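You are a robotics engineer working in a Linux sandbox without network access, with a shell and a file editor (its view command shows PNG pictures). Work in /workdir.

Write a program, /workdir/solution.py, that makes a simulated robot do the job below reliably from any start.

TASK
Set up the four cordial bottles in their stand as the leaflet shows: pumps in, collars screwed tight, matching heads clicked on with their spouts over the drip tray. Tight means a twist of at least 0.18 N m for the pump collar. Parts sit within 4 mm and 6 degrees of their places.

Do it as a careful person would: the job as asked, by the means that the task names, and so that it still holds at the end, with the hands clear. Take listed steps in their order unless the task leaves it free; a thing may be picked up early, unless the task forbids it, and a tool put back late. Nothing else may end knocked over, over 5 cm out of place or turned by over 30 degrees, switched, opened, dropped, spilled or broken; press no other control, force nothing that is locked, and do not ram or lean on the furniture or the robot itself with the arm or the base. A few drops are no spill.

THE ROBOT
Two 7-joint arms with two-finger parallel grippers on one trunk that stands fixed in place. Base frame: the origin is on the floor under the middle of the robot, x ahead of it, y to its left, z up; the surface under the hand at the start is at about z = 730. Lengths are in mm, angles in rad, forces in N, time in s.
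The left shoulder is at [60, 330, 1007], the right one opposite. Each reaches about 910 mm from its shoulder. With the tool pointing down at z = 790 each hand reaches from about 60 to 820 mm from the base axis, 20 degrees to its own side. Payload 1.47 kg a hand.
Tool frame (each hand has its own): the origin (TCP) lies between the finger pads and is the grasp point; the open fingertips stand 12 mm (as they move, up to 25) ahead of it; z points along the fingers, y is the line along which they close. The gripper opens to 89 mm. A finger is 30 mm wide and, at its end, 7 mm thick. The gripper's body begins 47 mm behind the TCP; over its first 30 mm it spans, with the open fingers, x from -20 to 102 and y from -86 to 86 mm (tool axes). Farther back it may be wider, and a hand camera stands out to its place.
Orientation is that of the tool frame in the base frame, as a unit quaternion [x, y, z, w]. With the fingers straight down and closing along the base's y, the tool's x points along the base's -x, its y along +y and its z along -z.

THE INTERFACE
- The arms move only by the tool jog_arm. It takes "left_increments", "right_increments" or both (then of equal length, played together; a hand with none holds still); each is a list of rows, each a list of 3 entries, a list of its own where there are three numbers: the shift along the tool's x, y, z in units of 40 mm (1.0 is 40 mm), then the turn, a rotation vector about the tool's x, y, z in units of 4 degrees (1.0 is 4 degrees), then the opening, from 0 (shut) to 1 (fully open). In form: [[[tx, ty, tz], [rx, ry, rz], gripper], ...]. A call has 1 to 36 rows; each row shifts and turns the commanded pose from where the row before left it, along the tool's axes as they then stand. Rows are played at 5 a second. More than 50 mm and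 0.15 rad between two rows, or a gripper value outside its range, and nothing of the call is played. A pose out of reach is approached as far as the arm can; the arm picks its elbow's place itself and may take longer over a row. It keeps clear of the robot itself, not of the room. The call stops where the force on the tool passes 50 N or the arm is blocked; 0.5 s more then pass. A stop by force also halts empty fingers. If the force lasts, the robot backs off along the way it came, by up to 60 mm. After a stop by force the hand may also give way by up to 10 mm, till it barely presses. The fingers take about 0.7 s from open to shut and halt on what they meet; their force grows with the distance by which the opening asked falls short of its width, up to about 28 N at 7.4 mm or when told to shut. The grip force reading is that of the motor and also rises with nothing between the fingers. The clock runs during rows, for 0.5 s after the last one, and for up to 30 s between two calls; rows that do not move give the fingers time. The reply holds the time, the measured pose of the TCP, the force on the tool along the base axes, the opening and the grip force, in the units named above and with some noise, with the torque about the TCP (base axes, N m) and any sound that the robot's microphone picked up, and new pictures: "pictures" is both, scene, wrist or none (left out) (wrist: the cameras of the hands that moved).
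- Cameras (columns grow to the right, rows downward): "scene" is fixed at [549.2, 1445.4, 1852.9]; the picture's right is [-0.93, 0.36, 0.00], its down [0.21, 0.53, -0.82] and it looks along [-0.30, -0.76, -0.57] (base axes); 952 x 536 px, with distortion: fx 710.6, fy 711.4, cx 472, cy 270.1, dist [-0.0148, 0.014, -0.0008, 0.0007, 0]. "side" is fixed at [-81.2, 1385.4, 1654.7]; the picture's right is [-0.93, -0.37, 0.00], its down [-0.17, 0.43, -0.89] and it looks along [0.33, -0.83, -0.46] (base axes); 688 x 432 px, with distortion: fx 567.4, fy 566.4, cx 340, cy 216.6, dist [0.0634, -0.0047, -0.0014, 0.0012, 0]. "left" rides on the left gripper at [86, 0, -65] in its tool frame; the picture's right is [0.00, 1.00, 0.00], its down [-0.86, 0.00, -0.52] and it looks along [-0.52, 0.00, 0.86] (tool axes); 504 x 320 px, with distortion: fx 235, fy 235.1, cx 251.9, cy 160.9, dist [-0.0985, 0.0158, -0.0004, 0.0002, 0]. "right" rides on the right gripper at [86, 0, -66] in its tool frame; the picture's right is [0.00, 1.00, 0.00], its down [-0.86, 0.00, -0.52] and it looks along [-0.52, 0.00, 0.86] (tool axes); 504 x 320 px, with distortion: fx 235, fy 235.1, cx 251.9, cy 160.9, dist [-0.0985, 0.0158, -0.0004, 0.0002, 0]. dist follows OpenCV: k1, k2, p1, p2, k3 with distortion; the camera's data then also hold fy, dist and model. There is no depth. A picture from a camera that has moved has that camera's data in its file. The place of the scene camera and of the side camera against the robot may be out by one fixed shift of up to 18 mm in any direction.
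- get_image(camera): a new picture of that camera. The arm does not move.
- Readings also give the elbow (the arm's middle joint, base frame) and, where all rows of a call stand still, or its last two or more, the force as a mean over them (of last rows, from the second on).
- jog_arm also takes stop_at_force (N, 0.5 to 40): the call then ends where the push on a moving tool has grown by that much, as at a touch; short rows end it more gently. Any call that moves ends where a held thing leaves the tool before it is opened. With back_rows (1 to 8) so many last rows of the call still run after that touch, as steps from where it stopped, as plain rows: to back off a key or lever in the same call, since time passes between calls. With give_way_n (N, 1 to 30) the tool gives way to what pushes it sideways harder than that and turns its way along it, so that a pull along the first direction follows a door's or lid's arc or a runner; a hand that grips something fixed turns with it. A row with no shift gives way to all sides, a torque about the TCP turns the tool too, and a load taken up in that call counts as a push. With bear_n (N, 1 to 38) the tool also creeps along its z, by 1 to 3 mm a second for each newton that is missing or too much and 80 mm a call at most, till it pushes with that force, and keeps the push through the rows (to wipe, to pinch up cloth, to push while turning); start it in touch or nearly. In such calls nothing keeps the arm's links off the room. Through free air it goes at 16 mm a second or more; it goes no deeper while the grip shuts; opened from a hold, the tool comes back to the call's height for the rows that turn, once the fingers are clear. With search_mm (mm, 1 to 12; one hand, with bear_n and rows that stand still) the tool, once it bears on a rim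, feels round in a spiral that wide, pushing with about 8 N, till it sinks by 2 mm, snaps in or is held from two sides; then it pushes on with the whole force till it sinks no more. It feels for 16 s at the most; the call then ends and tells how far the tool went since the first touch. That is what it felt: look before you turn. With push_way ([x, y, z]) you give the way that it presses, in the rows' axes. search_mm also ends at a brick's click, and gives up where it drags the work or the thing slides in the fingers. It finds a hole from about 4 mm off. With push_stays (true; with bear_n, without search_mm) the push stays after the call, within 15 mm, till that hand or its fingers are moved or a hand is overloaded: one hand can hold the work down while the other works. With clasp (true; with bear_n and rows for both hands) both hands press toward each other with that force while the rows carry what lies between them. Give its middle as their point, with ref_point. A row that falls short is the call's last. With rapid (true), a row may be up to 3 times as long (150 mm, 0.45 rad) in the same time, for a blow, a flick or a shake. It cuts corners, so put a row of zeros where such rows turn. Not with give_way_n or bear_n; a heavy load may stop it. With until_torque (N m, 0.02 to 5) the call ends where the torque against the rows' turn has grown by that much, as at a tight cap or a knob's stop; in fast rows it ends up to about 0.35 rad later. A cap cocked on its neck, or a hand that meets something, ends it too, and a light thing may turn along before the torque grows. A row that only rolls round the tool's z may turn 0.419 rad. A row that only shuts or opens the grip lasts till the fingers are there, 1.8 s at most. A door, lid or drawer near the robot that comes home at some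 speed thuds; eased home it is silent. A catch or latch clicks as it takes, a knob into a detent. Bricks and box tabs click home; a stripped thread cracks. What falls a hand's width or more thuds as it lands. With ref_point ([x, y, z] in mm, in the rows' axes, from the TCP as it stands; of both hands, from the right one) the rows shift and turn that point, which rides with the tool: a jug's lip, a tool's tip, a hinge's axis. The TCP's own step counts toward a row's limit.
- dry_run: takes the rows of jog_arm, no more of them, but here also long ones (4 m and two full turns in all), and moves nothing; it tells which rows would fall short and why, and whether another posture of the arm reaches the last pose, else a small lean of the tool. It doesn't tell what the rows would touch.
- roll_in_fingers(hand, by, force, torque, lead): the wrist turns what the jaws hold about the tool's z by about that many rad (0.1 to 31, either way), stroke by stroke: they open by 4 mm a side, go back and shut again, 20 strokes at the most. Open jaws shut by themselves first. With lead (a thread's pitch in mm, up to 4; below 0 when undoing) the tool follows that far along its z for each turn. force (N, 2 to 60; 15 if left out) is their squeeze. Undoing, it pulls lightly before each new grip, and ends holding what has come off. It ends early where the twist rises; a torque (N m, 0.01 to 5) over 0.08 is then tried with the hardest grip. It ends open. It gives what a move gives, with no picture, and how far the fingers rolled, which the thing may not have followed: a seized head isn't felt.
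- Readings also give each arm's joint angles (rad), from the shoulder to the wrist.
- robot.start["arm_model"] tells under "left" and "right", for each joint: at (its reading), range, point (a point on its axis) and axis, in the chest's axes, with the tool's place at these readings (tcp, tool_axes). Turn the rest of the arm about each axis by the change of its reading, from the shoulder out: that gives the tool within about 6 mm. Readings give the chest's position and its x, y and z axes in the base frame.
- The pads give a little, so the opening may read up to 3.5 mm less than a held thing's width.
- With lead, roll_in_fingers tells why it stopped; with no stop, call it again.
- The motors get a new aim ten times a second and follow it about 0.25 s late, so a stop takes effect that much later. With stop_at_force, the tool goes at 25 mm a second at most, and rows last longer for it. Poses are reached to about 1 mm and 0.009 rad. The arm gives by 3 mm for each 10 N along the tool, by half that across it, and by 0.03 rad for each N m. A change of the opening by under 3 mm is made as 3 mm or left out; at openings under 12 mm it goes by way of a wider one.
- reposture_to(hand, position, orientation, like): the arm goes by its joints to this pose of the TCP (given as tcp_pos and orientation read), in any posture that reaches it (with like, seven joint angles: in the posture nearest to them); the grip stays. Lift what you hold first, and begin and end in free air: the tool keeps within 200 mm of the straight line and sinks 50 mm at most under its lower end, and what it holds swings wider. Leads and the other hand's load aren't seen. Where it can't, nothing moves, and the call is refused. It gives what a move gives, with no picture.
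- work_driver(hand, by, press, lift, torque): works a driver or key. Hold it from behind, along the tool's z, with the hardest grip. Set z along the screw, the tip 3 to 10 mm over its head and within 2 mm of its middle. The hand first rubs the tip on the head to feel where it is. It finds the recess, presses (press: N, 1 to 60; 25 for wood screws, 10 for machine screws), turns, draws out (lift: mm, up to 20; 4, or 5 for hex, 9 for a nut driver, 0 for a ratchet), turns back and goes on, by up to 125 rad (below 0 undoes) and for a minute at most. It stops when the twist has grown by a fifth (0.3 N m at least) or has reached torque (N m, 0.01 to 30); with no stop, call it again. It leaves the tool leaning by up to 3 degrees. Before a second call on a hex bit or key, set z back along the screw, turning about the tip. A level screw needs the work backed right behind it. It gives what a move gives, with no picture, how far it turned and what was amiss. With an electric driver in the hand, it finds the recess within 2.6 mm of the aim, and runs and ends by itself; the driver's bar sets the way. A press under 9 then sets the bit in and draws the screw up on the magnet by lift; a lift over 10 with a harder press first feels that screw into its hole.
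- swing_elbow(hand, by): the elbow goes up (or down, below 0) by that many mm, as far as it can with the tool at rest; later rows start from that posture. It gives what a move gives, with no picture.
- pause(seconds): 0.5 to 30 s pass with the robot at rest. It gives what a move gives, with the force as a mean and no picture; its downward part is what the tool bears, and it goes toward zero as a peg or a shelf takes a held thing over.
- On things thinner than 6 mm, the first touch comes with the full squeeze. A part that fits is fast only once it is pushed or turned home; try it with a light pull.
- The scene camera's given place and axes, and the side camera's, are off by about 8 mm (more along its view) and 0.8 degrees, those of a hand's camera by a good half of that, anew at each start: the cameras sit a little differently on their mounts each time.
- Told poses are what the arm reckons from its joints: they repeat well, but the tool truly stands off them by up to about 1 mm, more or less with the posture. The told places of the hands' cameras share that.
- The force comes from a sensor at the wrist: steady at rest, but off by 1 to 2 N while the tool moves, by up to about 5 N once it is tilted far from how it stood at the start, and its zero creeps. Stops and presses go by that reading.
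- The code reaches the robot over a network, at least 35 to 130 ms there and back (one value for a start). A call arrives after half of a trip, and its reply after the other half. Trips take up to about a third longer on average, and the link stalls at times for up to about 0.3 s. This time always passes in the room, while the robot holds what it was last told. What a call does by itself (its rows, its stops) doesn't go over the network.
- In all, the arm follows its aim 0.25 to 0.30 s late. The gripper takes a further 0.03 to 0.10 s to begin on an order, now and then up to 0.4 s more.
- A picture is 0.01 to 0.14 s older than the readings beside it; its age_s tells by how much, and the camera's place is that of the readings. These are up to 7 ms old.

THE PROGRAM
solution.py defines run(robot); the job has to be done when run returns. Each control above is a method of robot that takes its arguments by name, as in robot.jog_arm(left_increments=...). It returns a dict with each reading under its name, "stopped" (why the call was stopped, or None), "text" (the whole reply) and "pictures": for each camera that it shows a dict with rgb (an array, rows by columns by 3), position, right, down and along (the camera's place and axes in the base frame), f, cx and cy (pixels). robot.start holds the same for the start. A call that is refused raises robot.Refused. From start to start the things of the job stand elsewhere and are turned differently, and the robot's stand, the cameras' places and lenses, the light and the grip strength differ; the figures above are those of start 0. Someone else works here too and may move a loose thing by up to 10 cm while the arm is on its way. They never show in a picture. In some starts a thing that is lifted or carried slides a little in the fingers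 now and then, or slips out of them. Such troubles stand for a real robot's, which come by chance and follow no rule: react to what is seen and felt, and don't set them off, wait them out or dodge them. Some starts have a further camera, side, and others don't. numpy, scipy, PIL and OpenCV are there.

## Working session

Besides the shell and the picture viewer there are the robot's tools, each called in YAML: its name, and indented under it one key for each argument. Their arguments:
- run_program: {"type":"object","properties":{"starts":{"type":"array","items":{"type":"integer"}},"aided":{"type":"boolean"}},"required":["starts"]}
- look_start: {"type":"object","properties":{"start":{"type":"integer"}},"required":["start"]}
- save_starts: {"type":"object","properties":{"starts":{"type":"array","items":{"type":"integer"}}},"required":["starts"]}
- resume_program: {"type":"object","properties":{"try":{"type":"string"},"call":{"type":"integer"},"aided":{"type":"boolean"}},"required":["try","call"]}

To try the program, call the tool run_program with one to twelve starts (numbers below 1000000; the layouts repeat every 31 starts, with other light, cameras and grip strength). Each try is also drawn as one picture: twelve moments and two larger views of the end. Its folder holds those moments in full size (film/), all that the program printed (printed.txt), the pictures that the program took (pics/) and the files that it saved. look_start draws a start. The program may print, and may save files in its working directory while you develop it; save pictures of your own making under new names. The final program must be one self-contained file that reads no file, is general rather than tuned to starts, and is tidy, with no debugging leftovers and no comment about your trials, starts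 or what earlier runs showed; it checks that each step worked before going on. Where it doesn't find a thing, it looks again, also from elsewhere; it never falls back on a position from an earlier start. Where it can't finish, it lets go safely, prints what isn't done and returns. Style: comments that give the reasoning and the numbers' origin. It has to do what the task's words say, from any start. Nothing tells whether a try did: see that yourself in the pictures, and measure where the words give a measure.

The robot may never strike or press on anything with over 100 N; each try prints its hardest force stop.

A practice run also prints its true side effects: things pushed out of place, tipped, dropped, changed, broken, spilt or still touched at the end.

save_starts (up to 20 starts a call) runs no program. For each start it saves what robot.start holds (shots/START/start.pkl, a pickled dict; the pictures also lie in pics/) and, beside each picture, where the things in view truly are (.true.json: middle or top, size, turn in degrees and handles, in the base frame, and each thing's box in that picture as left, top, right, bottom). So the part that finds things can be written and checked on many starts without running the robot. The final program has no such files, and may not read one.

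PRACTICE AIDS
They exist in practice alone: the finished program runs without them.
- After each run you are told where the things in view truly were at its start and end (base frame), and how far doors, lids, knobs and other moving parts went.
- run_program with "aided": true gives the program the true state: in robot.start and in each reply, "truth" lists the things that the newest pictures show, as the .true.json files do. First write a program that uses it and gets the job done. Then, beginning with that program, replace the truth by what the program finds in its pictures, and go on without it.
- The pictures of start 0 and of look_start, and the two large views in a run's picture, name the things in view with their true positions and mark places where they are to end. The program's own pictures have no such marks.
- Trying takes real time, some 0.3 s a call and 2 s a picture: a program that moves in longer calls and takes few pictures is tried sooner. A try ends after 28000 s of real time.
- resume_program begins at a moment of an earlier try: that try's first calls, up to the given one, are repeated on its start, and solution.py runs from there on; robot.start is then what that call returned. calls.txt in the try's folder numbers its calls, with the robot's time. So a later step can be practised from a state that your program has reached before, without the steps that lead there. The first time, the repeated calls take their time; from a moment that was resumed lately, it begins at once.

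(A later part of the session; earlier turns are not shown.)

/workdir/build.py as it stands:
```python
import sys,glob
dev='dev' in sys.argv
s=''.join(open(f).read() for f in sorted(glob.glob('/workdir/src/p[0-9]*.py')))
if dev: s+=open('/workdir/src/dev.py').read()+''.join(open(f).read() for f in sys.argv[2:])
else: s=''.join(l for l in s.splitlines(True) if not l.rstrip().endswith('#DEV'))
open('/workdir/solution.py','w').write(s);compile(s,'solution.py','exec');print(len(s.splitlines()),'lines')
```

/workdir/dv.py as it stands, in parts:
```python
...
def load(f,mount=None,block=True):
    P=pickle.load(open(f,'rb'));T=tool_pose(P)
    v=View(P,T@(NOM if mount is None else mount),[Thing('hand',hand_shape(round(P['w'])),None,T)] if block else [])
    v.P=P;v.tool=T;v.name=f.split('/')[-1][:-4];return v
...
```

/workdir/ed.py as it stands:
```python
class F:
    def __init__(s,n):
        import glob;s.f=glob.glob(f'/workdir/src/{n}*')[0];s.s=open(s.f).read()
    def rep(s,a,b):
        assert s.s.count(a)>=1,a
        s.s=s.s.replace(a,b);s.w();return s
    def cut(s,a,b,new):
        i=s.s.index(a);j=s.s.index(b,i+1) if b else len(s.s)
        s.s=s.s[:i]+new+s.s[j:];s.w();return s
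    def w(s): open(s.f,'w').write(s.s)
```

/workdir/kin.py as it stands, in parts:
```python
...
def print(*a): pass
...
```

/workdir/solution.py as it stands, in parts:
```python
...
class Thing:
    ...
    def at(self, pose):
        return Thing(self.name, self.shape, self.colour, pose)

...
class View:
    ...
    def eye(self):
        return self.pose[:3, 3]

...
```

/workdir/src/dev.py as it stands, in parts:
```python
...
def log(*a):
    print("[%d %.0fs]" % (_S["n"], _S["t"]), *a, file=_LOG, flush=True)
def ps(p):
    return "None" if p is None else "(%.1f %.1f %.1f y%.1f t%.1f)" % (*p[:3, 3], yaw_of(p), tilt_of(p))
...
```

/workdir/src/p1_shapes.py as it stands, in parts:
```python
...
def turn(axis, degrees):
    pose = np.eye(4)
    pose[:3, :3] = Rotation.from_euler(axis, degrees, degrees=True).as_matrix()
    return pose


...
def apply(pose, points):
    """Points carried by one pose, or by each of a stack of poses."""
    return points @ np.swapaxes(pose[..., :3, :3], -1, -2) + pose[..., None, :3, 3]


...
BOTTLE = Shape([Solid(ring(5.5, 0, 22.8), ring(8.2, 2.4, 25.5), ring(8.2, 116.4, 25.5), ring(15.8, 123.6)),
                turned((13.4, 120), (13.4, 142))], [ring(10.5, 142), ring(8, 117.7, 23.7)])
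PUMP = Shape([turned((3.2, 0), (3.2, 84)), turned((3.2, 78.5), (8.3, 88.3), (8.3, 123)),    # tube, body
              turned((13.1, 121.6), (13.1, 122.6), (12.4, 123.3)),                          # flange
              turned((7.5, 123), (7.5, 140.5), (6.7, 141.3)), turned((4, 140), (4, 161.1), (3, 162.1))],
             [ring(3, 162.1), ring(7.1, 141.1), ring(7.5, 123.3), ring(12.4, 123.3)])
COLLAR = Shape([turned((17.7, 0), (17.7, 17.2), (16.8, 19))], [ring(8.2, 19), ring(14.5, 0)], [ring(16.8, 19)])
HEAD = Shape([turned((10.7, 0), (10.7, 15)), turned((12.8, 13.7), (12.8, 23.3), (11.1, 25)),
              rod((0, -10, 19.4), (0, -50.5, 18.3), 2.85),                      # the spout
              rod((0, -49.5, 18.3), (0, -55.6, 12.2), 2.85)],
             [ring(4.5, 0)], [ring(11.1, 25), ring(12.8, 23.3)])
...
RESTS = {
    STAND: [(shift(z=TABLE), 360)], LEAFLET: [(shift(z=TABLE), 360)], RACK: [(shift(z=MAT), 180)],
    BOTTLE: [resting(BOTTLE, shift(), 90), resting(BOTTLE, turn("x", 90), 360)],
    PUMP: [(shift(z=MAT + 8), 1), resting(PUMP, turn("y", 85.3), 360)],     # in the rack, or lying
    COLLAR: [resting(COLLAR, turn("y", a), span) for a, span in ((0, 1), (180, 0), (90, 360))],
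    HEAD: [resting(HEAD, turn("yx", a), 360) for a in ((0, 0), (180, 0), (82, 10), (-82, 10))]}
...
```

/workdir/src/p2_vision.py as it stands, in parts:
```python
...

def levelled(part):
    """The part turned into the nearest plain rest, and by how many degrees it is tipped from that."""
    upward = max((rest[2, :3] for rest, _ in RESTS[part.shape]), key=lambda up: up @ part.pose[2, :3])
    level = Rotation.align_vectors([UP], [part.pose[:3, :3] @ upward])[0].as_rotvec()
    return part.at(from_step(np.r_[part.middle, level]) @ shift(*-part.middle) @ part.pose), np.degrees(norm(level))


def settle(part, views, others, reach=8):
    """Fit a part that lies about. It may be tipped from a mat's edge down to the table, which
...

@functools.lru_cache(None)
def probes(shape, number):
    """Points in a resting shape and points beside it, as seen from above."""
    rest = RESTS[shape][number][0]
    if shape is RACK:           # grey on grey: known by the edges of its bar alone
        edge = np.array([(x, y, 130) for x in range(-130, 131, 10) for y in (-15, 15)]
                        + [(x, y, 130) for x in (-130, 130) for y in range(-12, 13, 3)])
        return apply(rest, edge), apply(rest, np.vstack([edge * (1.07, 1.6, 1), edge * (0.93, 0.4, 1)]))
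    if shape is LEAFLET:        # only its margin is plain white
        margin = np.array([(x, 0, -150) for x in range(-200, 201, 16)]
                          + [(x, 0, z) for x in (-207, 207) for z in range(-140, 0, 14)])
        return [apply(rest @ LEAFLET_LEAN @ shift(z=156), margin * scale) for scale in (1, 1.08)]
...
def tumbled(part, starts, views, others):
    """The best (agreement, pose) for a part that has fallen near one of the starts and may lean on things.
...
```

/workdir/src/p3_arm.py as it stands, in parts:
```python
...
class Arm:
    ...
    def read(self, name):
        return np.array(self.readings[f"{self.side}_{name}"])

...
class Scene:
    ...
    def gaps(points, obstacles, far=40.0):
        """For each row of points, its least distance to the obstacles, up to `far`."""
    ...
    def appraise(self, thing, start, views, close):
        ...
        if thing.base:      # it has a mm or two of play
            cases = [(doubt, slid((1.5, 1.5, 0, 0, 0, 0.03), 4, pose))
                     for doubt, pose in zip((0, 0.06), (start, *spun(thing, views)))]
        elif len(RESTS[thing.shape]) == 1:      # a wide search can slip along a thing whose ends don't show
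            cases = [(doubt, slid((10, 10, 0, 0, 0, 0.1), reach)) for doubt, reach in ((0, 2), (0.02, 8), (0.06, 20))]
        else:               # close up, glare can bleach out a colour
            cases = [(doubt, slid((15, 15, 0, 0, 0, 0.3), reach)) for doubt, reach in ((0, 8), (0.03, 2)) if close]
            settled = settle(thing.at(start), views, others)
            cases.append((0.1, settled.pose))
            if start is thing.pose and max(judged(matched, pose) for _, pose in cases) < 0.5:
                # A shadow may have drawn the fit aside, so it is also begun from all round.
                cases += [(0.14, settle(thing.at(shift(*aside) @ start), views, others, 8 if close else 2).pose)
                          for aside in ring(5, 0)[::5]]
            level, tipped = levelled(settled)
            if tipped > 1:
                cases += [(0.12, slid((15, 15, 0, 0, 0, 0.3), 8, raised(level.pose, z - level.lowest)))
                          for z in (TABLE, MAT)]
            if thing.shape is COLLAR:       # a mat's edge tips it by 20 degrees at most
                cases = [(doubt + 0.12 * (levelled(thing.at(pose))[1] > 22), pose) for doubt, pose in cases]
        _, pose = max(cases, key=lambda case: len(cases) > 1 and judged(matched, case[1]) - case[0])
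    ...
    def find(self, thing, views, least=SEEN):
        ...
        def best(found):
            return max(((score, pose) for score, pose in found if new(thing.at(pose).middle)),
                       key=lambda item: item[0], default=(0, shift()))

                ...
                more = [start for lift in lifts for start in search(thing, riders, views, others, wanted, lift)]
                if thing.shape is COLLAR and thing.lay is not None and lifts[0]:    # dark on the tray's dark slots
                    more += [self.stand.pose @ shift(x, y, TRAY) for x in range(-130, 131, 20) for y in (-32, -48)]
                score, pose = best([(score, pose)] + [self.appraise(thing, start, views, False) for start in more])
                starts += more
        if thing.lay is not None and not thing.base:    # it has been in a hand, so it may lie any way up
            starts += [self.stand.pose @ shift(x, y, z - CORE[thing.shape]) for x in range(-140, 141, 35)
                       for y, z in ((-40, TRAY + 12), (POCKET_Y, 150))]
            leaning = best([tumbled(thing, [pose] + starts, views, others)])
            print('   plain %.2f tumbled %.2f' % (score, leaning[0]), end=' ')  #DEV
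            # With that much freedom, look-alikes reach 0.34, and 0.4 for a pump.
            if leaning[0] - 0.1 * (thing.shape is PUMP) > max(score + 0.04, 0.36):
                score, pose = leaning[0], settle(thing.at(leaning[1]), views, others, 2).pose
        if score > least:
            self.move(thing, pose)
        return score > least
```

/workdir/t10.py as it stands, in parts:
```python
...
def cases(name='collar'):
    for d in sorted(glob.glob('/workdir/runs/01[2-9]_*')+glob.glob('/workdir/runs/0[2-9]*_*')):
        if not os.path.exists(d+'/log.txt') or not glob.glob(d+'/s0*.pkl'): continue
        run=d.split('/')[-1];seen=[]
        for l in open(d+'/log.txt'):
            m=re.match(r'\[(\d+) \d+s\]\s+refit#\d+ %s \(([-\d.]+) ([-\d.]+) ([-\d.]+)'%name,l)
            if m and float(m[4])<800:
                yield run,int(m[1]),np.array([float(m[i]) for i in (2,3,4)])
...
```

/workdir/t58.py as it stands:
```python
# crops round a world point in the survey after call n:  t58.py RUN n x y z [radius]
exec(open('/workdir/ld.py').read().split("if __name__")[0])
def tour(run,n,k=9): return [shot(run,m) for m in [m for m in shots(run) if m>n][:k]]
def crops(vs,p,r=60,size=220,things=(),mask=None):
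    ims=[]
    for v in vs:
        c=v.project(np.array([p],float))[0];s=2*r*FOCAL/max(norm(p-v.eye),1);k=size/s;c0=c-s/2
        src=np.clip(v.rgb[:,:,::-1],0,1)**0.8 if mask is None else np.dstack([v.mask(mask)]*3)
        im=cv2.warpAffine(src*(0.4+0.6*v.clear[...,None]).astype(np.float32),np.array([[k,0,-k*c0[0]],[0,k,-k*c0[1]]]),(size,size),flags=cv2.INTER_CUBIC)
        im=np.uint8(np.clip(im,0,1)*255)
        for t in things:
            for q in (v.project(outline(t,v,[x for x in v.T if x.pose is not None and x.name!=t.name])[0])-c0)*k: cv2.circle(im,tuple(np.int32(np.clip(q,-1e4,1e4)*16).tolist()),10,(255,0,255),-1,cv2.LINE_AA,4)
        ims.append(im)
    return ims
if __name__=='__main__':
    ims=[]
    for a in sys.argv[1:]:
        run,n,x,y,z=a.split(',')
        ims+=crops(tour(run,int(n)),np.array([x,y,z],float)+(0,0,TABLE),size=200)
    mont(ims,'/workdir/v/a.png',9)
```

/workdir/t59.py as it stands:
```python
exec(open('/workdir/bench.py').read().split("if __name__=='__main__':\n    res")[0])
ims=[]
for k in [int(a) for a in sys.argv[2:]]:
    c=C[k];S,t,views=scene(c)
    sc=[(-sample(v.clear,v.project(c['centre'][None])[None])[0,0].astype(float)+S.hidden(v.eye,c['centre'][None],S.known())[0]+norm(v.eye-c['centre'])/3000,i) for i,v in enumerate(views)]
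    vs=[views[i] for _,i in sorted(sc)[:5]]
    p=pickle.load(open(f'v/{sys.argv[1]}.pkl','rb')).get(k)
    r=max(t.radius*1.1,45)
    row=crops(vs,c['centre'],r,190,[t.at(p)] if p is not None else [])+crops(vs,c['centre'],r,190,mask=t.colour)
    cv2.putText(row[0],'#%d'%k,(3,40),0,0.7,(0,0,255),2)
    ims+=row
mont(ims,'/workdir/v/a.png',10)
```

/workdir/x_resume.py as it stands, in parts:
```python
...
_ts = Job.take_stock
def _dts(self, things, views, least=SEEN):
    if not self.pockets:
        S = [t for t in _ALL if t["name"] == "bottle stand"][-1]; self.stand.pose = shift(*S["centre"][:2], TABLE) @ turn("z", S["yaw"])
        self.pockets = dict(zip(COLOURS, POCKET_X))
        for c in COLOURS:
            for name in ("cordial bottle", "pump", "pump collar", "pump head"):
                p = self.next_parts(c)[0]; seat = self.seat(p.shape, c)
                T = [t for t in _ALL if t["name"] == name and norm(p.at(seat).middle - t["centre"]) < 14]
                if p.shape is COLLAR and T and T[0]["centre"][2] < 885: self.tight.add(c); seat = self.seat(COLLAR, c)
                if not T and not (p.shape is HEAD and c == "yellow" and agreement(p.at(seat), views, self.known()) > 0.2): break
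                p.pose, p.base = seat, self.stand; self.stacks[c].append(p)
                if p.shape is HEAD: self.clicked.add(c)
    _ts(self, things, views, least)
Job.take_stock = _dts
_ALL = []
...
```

```bash
cd /workdir && python3 - <<'EOF'
import pickle
a=pickle.load(open('v/q.pkl','rb'));a.update(pickle.load(open('v/q2.pkl','rb')));pickle.dump(a,open('v/qq.pkl','wb'))
EOF
python3 t59.py qq 121 52 44 105 81; grep -h "^\(121\|52\|81\) " v/base.txt; grep -h " \(81\|116\|120\|102\|134\|140\|145\) " v/q1.txt v/q2.txt
```

```text
52 ok   029_start33 pump S[-69 138] z11 t88 err 4.1 3 agr 0.50 2s
81 NONE 030_start46 pump S[-202  159] z13 t82 17s
121 ok   041_start46 teal head S[-167   40] z9 t81 err 0.9 1 agr 0.29 3s
   plain 0.50 tumbled 0.61 84 ok   030_start54 pump S[ 81 159] z9 t85 err 1.5 0 agr 0.60 21s
   plain 0.40 tumbled 0.29 102 ok   041_start35 collar S[-43 -40] z31 t0 err 2.5 0 agr 0.40 30s
   plain 0.33 tumbled 0.50 116 ok   041_start43 collar S[-75  33] z143 t62 err 1.5 0 agr 0.49 31s
   plain 0.23 tumbled 0.50 120 ok   041_start46 collar S[-32  34] z159 t41 err 1.6 1 agr 0.45 31s
   plain 0.29 tumbled 0.18 134 ok   041_start55 collar S[-15 -46] z31 t0 err 0.8 0 agr 0.31 31s
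   plain 0.33 tumbled 0.21 140 ok   041_start57 collar S[ 17 -32] z31 t0 err 1.7 0 agr 0.34 31s
   plain 0.25 tumbled 0.40    plain 0.19 tumbled 0.57 81 ok   030_start46 pump S[-202  159] z13 t82 err 1.6 1 agr 0.57 70s
   plain 0.49 tumbled 0.61 145 ok   052_start312 green bottle S[ 36 -71] z48 t70 err 0.6 1 agr 0.61 20s
```

View /workdir/v/a.png

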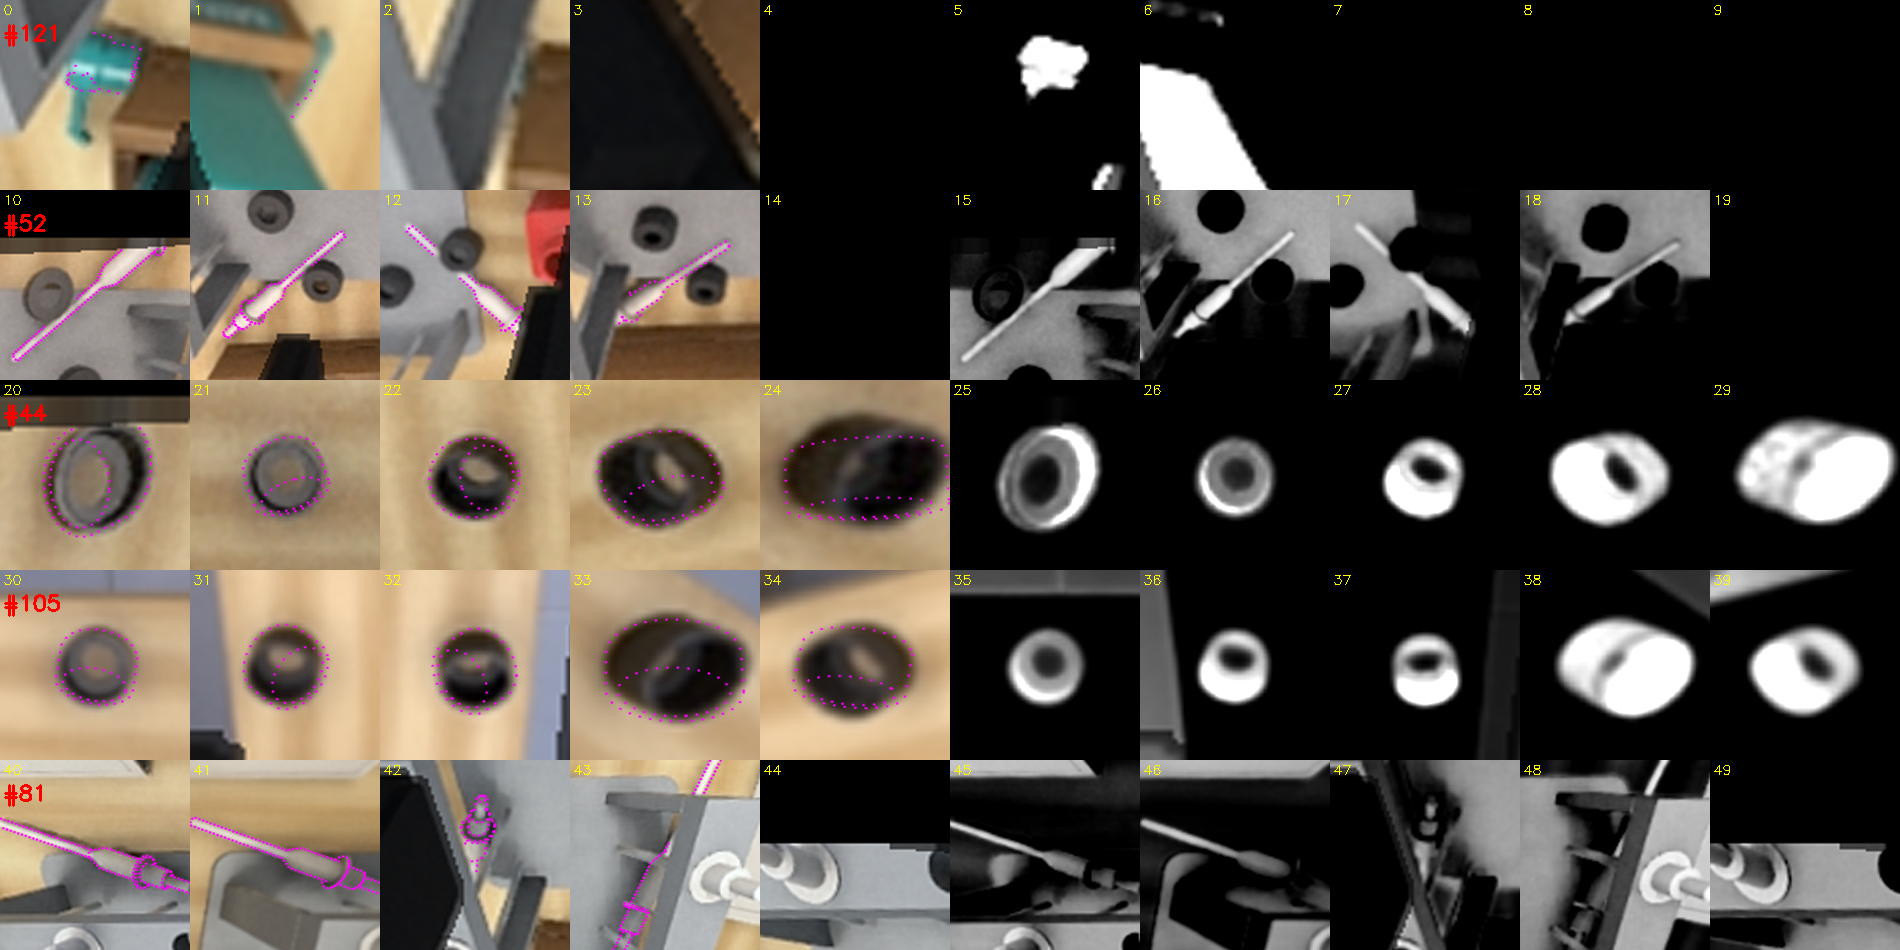

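```bash
cd /workdir && cat > e9.py <<'EOF'
from ed import F
f=F('p3')
f.cut('''            leaning = best([tumbled(''','''        if score > least:
            self.move''','''            merit, guess = best([tumbled(thing, [pose] + starts, views, others)])
            print('   plain %.2f tumbled %.2f' % (score, merit), end=' ')  #DEV
            # With that much freedom, look-alikes reach 0.4, and a collar's outline hardly shows its tilt.
            if merit > max(score + {PUMP: 0.14, COLLAR: 0.12}.get(thing.shape, 0.04), 0.42):
                found = settle(thing.at(guess), views, others, 2)
                if levelled(found)[1] < 7 or self.gaps(apply(found.pose, thing.shape.skin), others) < 8:
                    score, pose = merit, found.pose
''')
EOF
python3 e9.py; sed -n '/def find(self/,$p' src/p3_arm.py; (python3 bench.py q 44 50 52 116 120 146 148 118 24 26 90 144 > v/q1.txt & python3 bench.py q2 99 105 121 7 47 103 117 119 145 147 81 > v/q2.txt; wait; cat v/q1.txt v/q2.txt)
```

```text
    def find(self, thing, views, least=SEEN):
        """Search the rack, then the table and, for what may have fallen, the stand."""
        riders = self.riders(thing)
        others = self.known(thing, *riders)
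        twins = [other.middle for other in others if other.shape is thing.shape]
        leaflet = [other for other in others if other is self.leaflet]

        def new(middle):        # neither a twin that is known already, nor a piece of the leaflet
            return all(norm(middle - twin) > 22 for twin in twins) and self.gaps(middle[None], leaflet) > 8

        def best(found):
            return max(((score, pose) for score, pose in found if new(thing.at(pose).middle)),
                       key=lambda item: item[0], default=(0, shift()))

        score, pose = best([])
        if thing.shape is PUMP and self.rack.pose is not None:
            slots = [thing.at(self.rack.pose @ shift(x, 0, 8)) for x in SLOT_X]
            if (found := best((agreement(slot, views, others), slot.pose) for slot in slots))[0] > SEEN:
                (score, pose), thing.base = found, self.rack
        wanted, starts = 4 if thing.shape is COLLAR else 1, []
        for lifts in ([0], [TRAY - 3, POCKET_RIM - 3]) if len(RESTS[thing.shape]) > 1 else ([0],):
            if score <= SEEN:
                more = [start for lift in lifts for start in search(thing, riders, views, others, wanted, lift)]
                if thing.shape is COLLAR and thing.lay is not None and lifts[0]:    # dark on the tray's dark slots
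                    more += [self.stand.pose @ shift(x, y, TRAY) for x in range(-130, 131, 20) for y in (-32, -48)]
                score, pose = best([(score, pose)] + [self.appraise(thing, start, views, False) for start in more])
                starts += more
        if thing.lay is not None and not thing.base:    # it has been in a hand, so it may lie any way up
            starts += [self.stand.pose @ shift(x, y, z - CORE[thing.shape]) for x in range(-140, 141, 35)
                       for y, z in ((-40, TRAY + 12), (POCKET_Y, 150))]
            merit, guess = best([tumbled(thing, [pose] + starts, views, others)])
            print('   plain %.2f tumbled %.2f' % (score, merit), end=' ')  #DEV
            # With that much freedom, look-alikes reach 0.4, and a collar's outline hardly shows its tilt.
            if merit > max(score + {PUMP: 0.14, COLLAR: 0.12}.get(thing.shape, 0.04), 0.42):
                found = settle(thing.at(guess), views, others, 2)
                if levelled(found)[1] < 7 or self.gaps(apply(found.pose, thing.shape.skin), others) < 8:
                    score, pose = merit, found.pose
        if score > least:
            self.move(thing, pose)
        return score > least
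   plain 0.30 tumbled 0.41 44 ok   028_start135 collar S[  44 -149] z9 t180 err 1.3 0 agr 0.30 18s
   plain 0.34 tumbled 0.39 50 ok   029_start32 collar S[ 131 -296] z15 t180 err 0.8 0 agr 0.34 18s
   plain 0.40 tumbled 0.62 52 ok   029_start33 pump S[-69 138] z11 t88 err 4.6 1 agr 0.57 24s
   plain 0.33 tumbled 0.50 116 ok   041_start43 collar S[-75  33] z143 t62 err 1.5 1 agr 0.48 32s
   plain 0.23 tumbled 0.50 120 ok   041_start46 collar S[-32  34] z159 t41 err 1.6 1 agr 0.44 31s
   plain 0.43 tumbled 0.54 146 ok   053_start313 green head S[ 26 -27] z57 t83 err 0.6 0 agr 0.54 36s
   plain 0.50 tumbled 0.56 148 ok   053_start313 green head S[ 26 -17] z55 t80 err 1.0 0 agr 0.56 37s
   plain 0.29 tumbled 0.55 118 BAD  041_start46 pump S[  6 241] z15 t85 err 16.5 0 agr 0.39 23s
   plain 0.19 tumbled 0.62 24 ok   021_start174 green bottle S[-48  49] z118 t33 err 0.9 0 agr 0.54 32s
   plain 0.27 tumbled 0.51 26 ok   021_start175 pump S[ 67 125] z9 t85 err 2.1 0 agr 0.48 32s
   plain 0.40 tumbled 0.56 90 NEAR 030_start56 pump S[109 154] z9 t85 err 7.0 0 agr 0.50 25s
   plain 0.63 tumbled 0.63 144 ok   052_start312 green bottle S[ 36 -71] z48 t70 err 0.5 1 agr 0.63 22s
   plain 0.34 tumbled 0.39 99 ok   041_start32 collar S[ 68 -87] z9 t180 err 2.8 7 agr 0.34 19s
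   plain 0.33 tumbled 0.42 105 ok   041_start35 collar S[  67 -173] z9 t180 err 1.8 0 agr 0.33 17s
   plain 0.29 tumbled 0.36 121 ok   041_start46 teal head S[-167   40] z9 t81 err 0.9 1 agr 0.29 21s
   plain 0.29 tumbled 0.56 7 BAD  021_start160 pump S[-113 -118] z9 t85 err 20.3 0 agr 0.39 23s
   plain 0.41 tumbled 0.70 47 ok   029_start32 pump S[ 128 -237] z28 t103 err 1.1 1 agr 0.69 24s
   plain 0.48 tumbled 0.58 103 NEAR 041_start35 red head S[220   7] z24 t81 err 7.8 0 agr 0.39 21s
   plain 0.25 tumbled 0.63 117 ok   041_start43 pump S[-77 -47] z45 t58 err 1.6 1 agr 0.61 28s
   plain 0.30 tumbled 0.59 119 BAD  041_start46 pump S[ 15 245] z15 t85 err 17.1 0 agr 0.40 24s
   plain 0.49 tumbled 0.61 145 ok   052_start312 green bottle S[ 36 -71] z48 t70 err 0.5 1 agr 0.61 21s
   plain 0.44 tumbled 0.57 147 ok   053_start313 green head S[ 26 -18] z55 t80 err 0.9 0 agr 0.57 38s
   plain 0.25 tumbled 0.28    plain 0.19 tumbled 0.57 81 NONE 030_start46 pump S[-202  159] z13 t82 79s
```

```bash
cd /workdir && cat > e10.py <<'EOF'
from ed import F
f=F('p2')
f.cut('def levelled(part):','    level = Rotation.align','''@functools.lru_cache(None)
def upward(shape):
    """The directions in a shape that point up in one of its plain rests."""
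    spins = range(0, 360, {BOTTLE: 90, HEAD: 360}.get(shape, 1))
    return np.array([(rest @ turn("z", spin))[2, :3] for rest, _ in RESTS[shape] for spin in spins])


def levelled(part):
    """The part turned into the nearest plain rest, and by how many degrees it is tipped from that."""
    up = upward(part.shape)[np.argmax(upward(part.shape) @ part.pose[2, :3])]
''')
f.rep("[part.pose[:3, :3] @ upward])","[part.pose[:3, :3] @ up])")
f=F('p3')
f.cut('''                found = settle(thing.at(guess)''','''        if score > least:
            self.move''','''                found = thing.at(guess)
                if levelled(found)[1] < 7:
                    score, pose = merit, settle(found, views, others, 2).pose
                elif self.gaps(apply(guess, thing.shape.skin), others) < 8:     # else nothing would prop it up
                    score, pose = merit, guess
''')
f.rep('''            cases.append((0.1, settled.pose))
''','''            cases.append((0.1, settled.pose))
            if start is thing.pose and thing.lay is not None:       # it may lean on something, just as it did
                cases.append((0.12, start))
''')
EOF
python3 e10.py; (python3 bench.py q 118 90 103 52 144 > v/q1.txt & python3 bench.py q2 7 119 81 26 > v/q2.txt; wait; cat v/q1.txt v/q2.txt)
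```

```text
   plain 0.29 tumbled 0.55 118 ok   041_start46 pump S[  6 241] z15 t85 err 1.1 0 agr 0.54 25s
   plain 0.40 tumbled 0.56 90 NEAR 030_start56 pump S[109 154] z9 t85 err 6.9 0 agr 0.50 24s
   plain 0.48 tumbled 0.58 103 ok   041_start35 red head S[220   7] z24 t81 err 2.4 0 agr 0.58 23s
   plain 0.40 tumbled 0.63 52 ok   029_start33 pump S[-69 138] z11 t88 err 4.5 3 agr 0.50 22s
   plain 0.63 tumbled 0.62 144 ok   052_start312 green bottle S[ 36 -71] z48 t70 err 0.5 1 agr 0.63 19s
   plain 0.29 tumbled 0.56 7 ok   021_start160 pump S[-113 -118] z9 t85 err 1.2 0 agr 0.55 24s
   plain 0.30 tumbled 0.59 119 ok   041_start46 pump S[ 15 245] z15 t85 err 1.2 0 agr 0.57 25s
   plain 0.25 tumbled 0.36    plain 0.19 tumbled 0.57 81 ok   030_start46 pump S[-202  159] z13 t82 err 2.8 3 agr 0.53 72s
   plain 0.27 tumbled 0.51 26 ok   021_start175 pump S[ 67 125] z9 t85 err 1.5 0 agr 0.51 31s
```

```bash
cd /workdir && python3 - <<'EOF'
from ed import F
F('p3').rep("""print('   plain %.2f tumbled %.2f' % (score, merit), end=' ')  #DEV""","""log('TUMBLED', thing.name, 'plain %.2f tumbled %.2f' % (score, merit), ps(pose), ps(guess))  #DEV""")
s=open('x_resume.py').read()
if 'lay = np.eye' not in s:
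    s=s.replace("    _ts(self, things, views, least)\n","        self.bottles['green'].lay = self.heads['green'].lay = np.eye(4)\n    _ts(self, things, views, least)\n");open('x_resume.py','w').write(s)
EOF
cp -r src src_bak_054; python3 build.py dev x_resume.py
```

```text
2256 lines
```

resume_program:
  try: "051_start312"
  call: 175
  aided: true

```text
start 312: the program ran to its end; ended at 522 s after 83 calls; force stops 0; side effects: none; picture: runs/054_start312/film.png
truly, at the start (base frame, mm): bottle stand middle [529.0, 97.0, 758.0], turned -177.0 degrees; cordial bottle middle [602.0, 491.0, 807.0], turned -90.0 degrees; pump middle [650.0, -87.0, 825.0], turned -90.0 degrees; cordial bottle middle [398.0, 314.0, 807.0], turned -144.0 degrees; pump middle [650.0, -149.0, 825.0], turned -90.0 degrees; cordial bottle middle [579.0, 400.0, 807.0], turned -171.0 degrees; pump middle [650.0, -211.0, 825.0], turned -90.0 degrees; cordial bottle middle [481.0, 435.0, 807.0], turned 30.0 degrees; pump middle [650.0, -273.0, 825.0], turned -90.0 degrees; pump collar middle [438.0, -13.0, 739.0], turned 95.0 degrees; pump head middle [475.0, -149.0, 748.0], turned -136.0 degrees; pump collar middle [605.0, -112.0, 745.0], turned -93.0 degrees; pump head middle [490.0, -305.0, 748.0], turned 81.0 degrees; pump collar middle [569.0, -45.0, 745.0], turned -41.0 degrees; pump head middle [378.0, -34.0, 742.0], turned -8.0 degrees; pump collar middle [591.0, -323.0, 745.0], turned 1.0 degrees
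truly, at the end (base frame, mm): bottle stand middle [529.0, 97.0, 758.0], turned -177.0 degrees; cordial bottle middle [635.0, 74.0, 817.0], turned -87.0 degrees; pump middle [650.0, -87.0, 825.0], turned -90.0 degrees; cordial bottle middle [566.0, 71.0, 817.0], turned -87.0 degrees; pump middle [650.0, -149.0, 825.0], turned -90.0 degrees; cordial bottle middle [496.0, 67.0, 817.0], turned -177.0 degrees; pump middle [650.0, -211.0, 825.0], turned -90.0 degrees; cordial bottle middle [426.0, 63.0, 817.0], turned 3.0 degrees; pump middle [650.0, -273.0, 825.0], turned -90.0 degrees; pump collar middle [438.0, -13.0, 739.0], turned 95.0 degrees; pump head middle [475.0, -149.0, 748.0], turned -136.0 degrees; pump collar middle [605.0, -112.0, 745.0], turned -93.0 degrees; pump head middle [490.0, -305.0, 748.0], turned 81.0 degrees; pump collar middle [569.0, -45.0, 745.0], turned -41.0 degrees; pump head middle [378.0, -34.0, 742.0], turned -8.0 degrees; pump collar middle [591.0, -323.0, 745.0], turned 1.0 degrees
resumed: widths 88.9 88.9
INSTALLED
left: []
```

```bash
cd /workdir; grep -v "  \. \|stock\|refit\|hold#" runs/054_start312/log.txt | cut -c1-200
```

```text
[27 407s]   confirm#2 pump (635.0 74.6 766.1 y-177.1 t0.1) d [0.5 0.3 0.1] agr 0.03 ERR far
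[27 407s]   confirm#3 pump (635.0 74.6 766.1 y-177.1 t0.1) d [0.5 0.3 0.1] agr 0.03 ERR far
[27 407s]   confirm#4 pump (635.0 74.6 766.1 y-177.1 t0.1) d [0.5 0.3 0.1] agr 0.03 ERR far
[27 407s]   confirm#5 pump (635.0 74.6 766.1 y-177.1 t0.1) d [0.5 0.3 0.1] agr 0.03 ERR far
[27 407s]   confirm#6 green bottle (571.6 75.8 746.2 y-175.2 t0.8) d [5.9 4.  0.2] agr 0.07 ERR far
[27 407s]   confirm#8 pump (494.6 69.1 766.2 y-177.1 t0.1) d [-1.1  1.2  0.2] agr 0.12 ERR far
[27 407s]   confirm#9 pump (494.6 69.1 766.2 y-177.1 t0.1) d [-1.1  1.2  0.2] agr 0.12 ERR far
[27 407s]   confirm#10 pump (494.6 69.1 766.2 y-177.1 t0.1) d [-1.1  1.2  0.2] agr 0.12 ERR far
[27 407s]   confirm#11 pump (494.6 69.1 766.2 y-177.1 t0.1) d [-1.1  1.2  0.2] agr 0.12 ERR far
[27 407s]   confirm#13 pump (427.1 63.9 766.1 y-177.1 t0.1) d [ 1.  -0.1  0.1] agr 0.08 ERR far
[27 407s]   confirm#14 pump (427.1 63.9 766.1 y-177.1 t0.1) d [ 1.  -0.1  0.1] agr 0.08 ERR far
[27 407s]   confirm#15 pump (427.1 63.9 766.1 y-177.1 t0.1) d [ 1.  -0.1  0.1] agr 0.08 ERR far
[27 407s]   confirm#16 pump (427.1 63.9 766.1 y-177.1 t0.1) d [ 1.  -0.1  0.1] agr 0.08 ERR far
[27 407s]   confirm#18 pump (635.2 73.9 766.0 y-177.0 t0.0) d [ 0.4 -0.3  0. ] agr 0.03 ERR far
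[27 407s]   confirm#19 pump (635.2 73.9 766.0 y-177.0 t0.0) d [ 0.4 -0.3  0. ] agr 0.03 ERR far
[27 407s]   confirm#20 pump (635.2 73.9 766.0 y-177.0 t0.0) d [ 0.4 -0.3  0. ] agr 0.03 ERR far
[27 407s]   confirm#21 pump (635.2 73.9 766.0 y-177.0 t0.0) d [ 0.4 -0.3  0. ] agr 0.03 ERR far
[27 407s]   confirm#22 green bottle (572.2 75.1 746.1 y-175.1 t0.8) d [6.4 3.3 0.1] agr 0.07 ERR far
[27 407s]   confirm#24 pump (495.0 69.9 766.3 y-177.0 t0.1) d [-0.8  1.9  0.3] agr 0.12 ERR far
[27 407s]   confirm#25 pump (495.0 69.9 766.3 y-177.0 t0.1) d [-0.8  1.9  0.3] agr 0.12 ERR far
[27 407s]   confirm#26 pump (495.0 69.9 766.3 y-177.0 t0.1) d [-0.8  1.9  0.3] agr 0.12 ERR far
[27 407s]   confirm#27 pump (495.0 69.9 766.3 y-177.0 t0.1) d [-0.8  1.9  0.3] agr 0.12 ERR far
[27 407s]   confirm#29 pump (427.2 64.6 766.1 y-177.0 t0.1) d [1.2 0.6 0.1] agr 0.08 ERR far
[27 407s]   confirm#30 pump (427.2 64.6 766.1 y-177.0 t0.1) d [1.2 0.6 0.1] agr 0.08 ERR far
[27 407s]   confirm#31 pump (427.2 64.6 766.1 y-177.0 t0.1) d [1.2 0.6 0.1] agr 0.08 ERR far
[27 407s]   confirm#32 pump (427.2 64.6 766.1 y-177.0 t0.1) d [1.2 0.6 0.1] agr 0.08 ERR far
[27 407s]   confirm#34 pump (634.7 74.5 766.0 y-177.0 t0.1) d [-0.   0.2  0. ] agr 0.04 ERR far
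[27 407s]   confirm#35 pump (634.7 74.5 766.0 y-177.0 t0.1) d [-0.   0.2  0. ] agr 0.04 ERR far
[27 407s]   confirm#36 pump (634.7 74.5 766.0 y-177.0 t0.1) d [-0.   0.2  0. ] agr 0.04 ERR far
[27 407s]   confirm#37 pump (634.7 74.5 766.0 y-177.0 t0.1) d [-0.   0.2  0. ] agr 0.04 ERR far
[27 407s]   confirm#38 green bottle (572.0 75.0 746.1 y-174.8 t0.8) d [6.3 3.2 0.1] agr 0.07 ERR far
[27 407s]   confirm#40 pump (494.9 69.9 766.3 y-177.0 t0.1) d [-0.9  1.8  0.3] agr 0.12 ERR far
[27 407s]   confirm#41 pump (494.9 69.9 766.3 y-177.0 t0.1) d [-0.9  1.8  0.3] agr 0.12 ERR far
[27 407s]   confirm#42 pump (494.9 69.9 766.3 y-177.0 t0.1) d [-0.9  1.8  0.3] agr 0.12 ERR far
[27 407s]   confirm#43 pump (494.9 69.9 766.3 y-177.0 t0.1) d [-0.9  1.8  0.3] agr 0.12 ERR far
[27 407s]   confirm#45 pump (427.1 64.6 766.1 y-177.0 t0.1) d [1.1 0.6 0.1] agr 0.08 ERR far
[27 407s]   confirm#46 pump (427.1 64.6 766.1 y-177.0 t0.1) d [1.1 0.6 0.1] agr 0.08 ERR far
[27 407s]   confirm#47 pump (427.1 64.6 766.1 y-177.0 t0.1) d [1.1 0.6 0.1] agr 0.08 ERR far
[27 407s]   confirm#48 pump (427.1 64.6 766.1 y-177.0 t0.1) d [1.1 0.6 0.1] agr 0.08 ERR far
[27 407s] TUMBLED green bottle plain 0.31 tumbled 0.62 (477.2 98.6 757.2 y168.6 t85.8) (501.0 231.4 753.5 y-11.3 t69.3)
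[27 407s] TUMBLED green head plain 0.60 tumbled 0.61 (467.8 -301.8 736.0 y81.1 t0.0) (467.9 -301.4 735.2 y81.6 t3.4)
[27 407s] INSTALL green bottle -> green cpu 85
[27 407s] TAKE green bottle left cost 84.2 grasp 24.0 foot 1 tool (495.8 204.0 769.6 y-100.2 t50.7) way [0. 0. 1.]
[38 453s] HAND_OVER 
[43 463s] DRIFT [-0.27 -0.    0.26 -0.    0.05  0.02 -0.04] off 1 j6 0.45
[45 467s] DRIFT [-0.32 -0.01  0.32 -0.02  0.26  0.03 -0.18] off 1 j6 0.27
[47 469s] TAKE green bottle right cost 0.1 grasp 0.0 foot 0 tool (420.0 -105.9 1040.0 y-180.0 t90.0) way [ 0. -1.  0.]
[52 476s]   offer#56 green bottle (419.9 -0.8 1039.2 y1.0 t90.5) d [ 0.1 -0.7 -1.6] agr [0.53] ERR [ 0.1  0.2 -0.4] tilt 90
[54 479s]   offer#57 green bottle (420.1 -0.7 1039.1 y0.9 t90.5) d [ 0.1  0.1 -0. ] agr [0.52] ERR [ 0.2  0.3 -0.4] tilt 90
[61 490s] PLACE right cost 0.2 grasp 0.0 foot 0 tool (564.8 71.2 851.9 y-177.2 t0.2) way [0. 0. 1.]
[78 515s]   down: left -0.3 lateral [0.6 0.3]
[81 518s]   confirm#63 green bottle (566.7 70.7 746.1 y-176.8 t0.1) d [ 0.9 -0.2  0.1] agr 0.4 ERR [ 0.6 -0.2  0.1] tilt 0
[81 518s] INSTALLED
[83 522s] END cpu 94
```

resume_program:
  try: "051_start313"
  call: 809
  aided: true

```text
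start 313: the program ran to its end; ended at 2243 s after 236 calls; force stops 1, the hardest at 50 N; side effects: none; picture: runs/055_start313/film.png
truly, at the start (base frame, mm): bottle stand middle [620.0, -19.0, 758.0], turned -94.0 degrees; cordial bottle middle [645.0, 342.0, 807.0], turned -93.0 degrees; pump middle [700.0, -237.0, 825.0], turned -90.0 degrees; cordial bottle middle [438.0, 314.0, 807.0], turned 59.0 degrees; pump middle [700.0, -299.0, 825.0], turned -90.0 degrees; cordial bottle middle [566.0, 209.0, 807.0], turned -128.0 degrees; pump middle [700.0, -361.0, 825.0], turned -90.0 degrees; cordial bottle middle [470.0, 224.0, 807.0], turned -120.0 degrees; pump middle [700.0, -423.0, 825.0], turned -90.0 degrees; pump collar middle [559.0, -218.0, 745.0], turned -90.0 degrees; pump head middle [648.0, -254.0, 748.0], turned 157.0 degrees; pump collar middle [454.0, -363.0, 745.0], turned -129.0 degrees; pump head middle [422.0, -511.0, 742.0], turned 65.0 degrees; pump collar middle [446.0, -180.0, 743.0], turned -125.0 degrees; pump head middle [533.0, -431.0, 748.0], turned -46.0 degrees; pump collar middle [732.0, -483.0, 743.0], turned -175.0 degrees
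truly, at the end (base frame, mm): bottle stand middle [620.0, -19.0, 758.0], turned -94.0 degrees; cordial bottle middle [655.0, 84.0, 817.0], turned -95.0 degrees; pump middle [654.0, 84.0, 847.0], turned -63.0 degrees; cordial bottle middle [650.0, 14.0, 817.0], turned -6.0 degrees; pump middle [650.0, 14.0, 847.0], turned -65.0 degrees; cordial bottle middle [646.0, -56.0, 817.0], turned -95.0 degrees; pump middle [641.0, -125.0, 847.0], turned -51.0 degrees; cordial bottle middle [641.0, -126.0, 817.0], turned 175.0 degrees; pump middle [645.0, -56.0, 847.0], turned -67.0 degrees; pump collar middle [655.0, 84.0, 883.0], turned -69.0 degrees; pump head middle [631.0, 85.0, 929.0], turned -94.0 degrees; pump collar middle [646.0, -56.0, 883.0], turned -110.0 degrees; pump head middle [519.0, -393.0, 748.0], turned -130.0 degrees; pump collar middle [641.0, -126.0, 883.0], turned 151.0 degrees; pump head middle [623.0, -54.0, 929.0], turned -94.0 degrees; pump collar middle [650.0, 14.0, 883.0], turned -177.0 degrees
resumed: widths 88.4 88.7
Looking round again: the green head may have toppled or rolled where it was set down.
Looking round again: the fingers met something on their way to the green head.
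Looking round again: the fingers met something on their way to the green head.
Looking round again: the fingers met something on their way to the green head.
Looking round again: the green head had to be raked out.
left: [('green', 'the head is not in place')]
```

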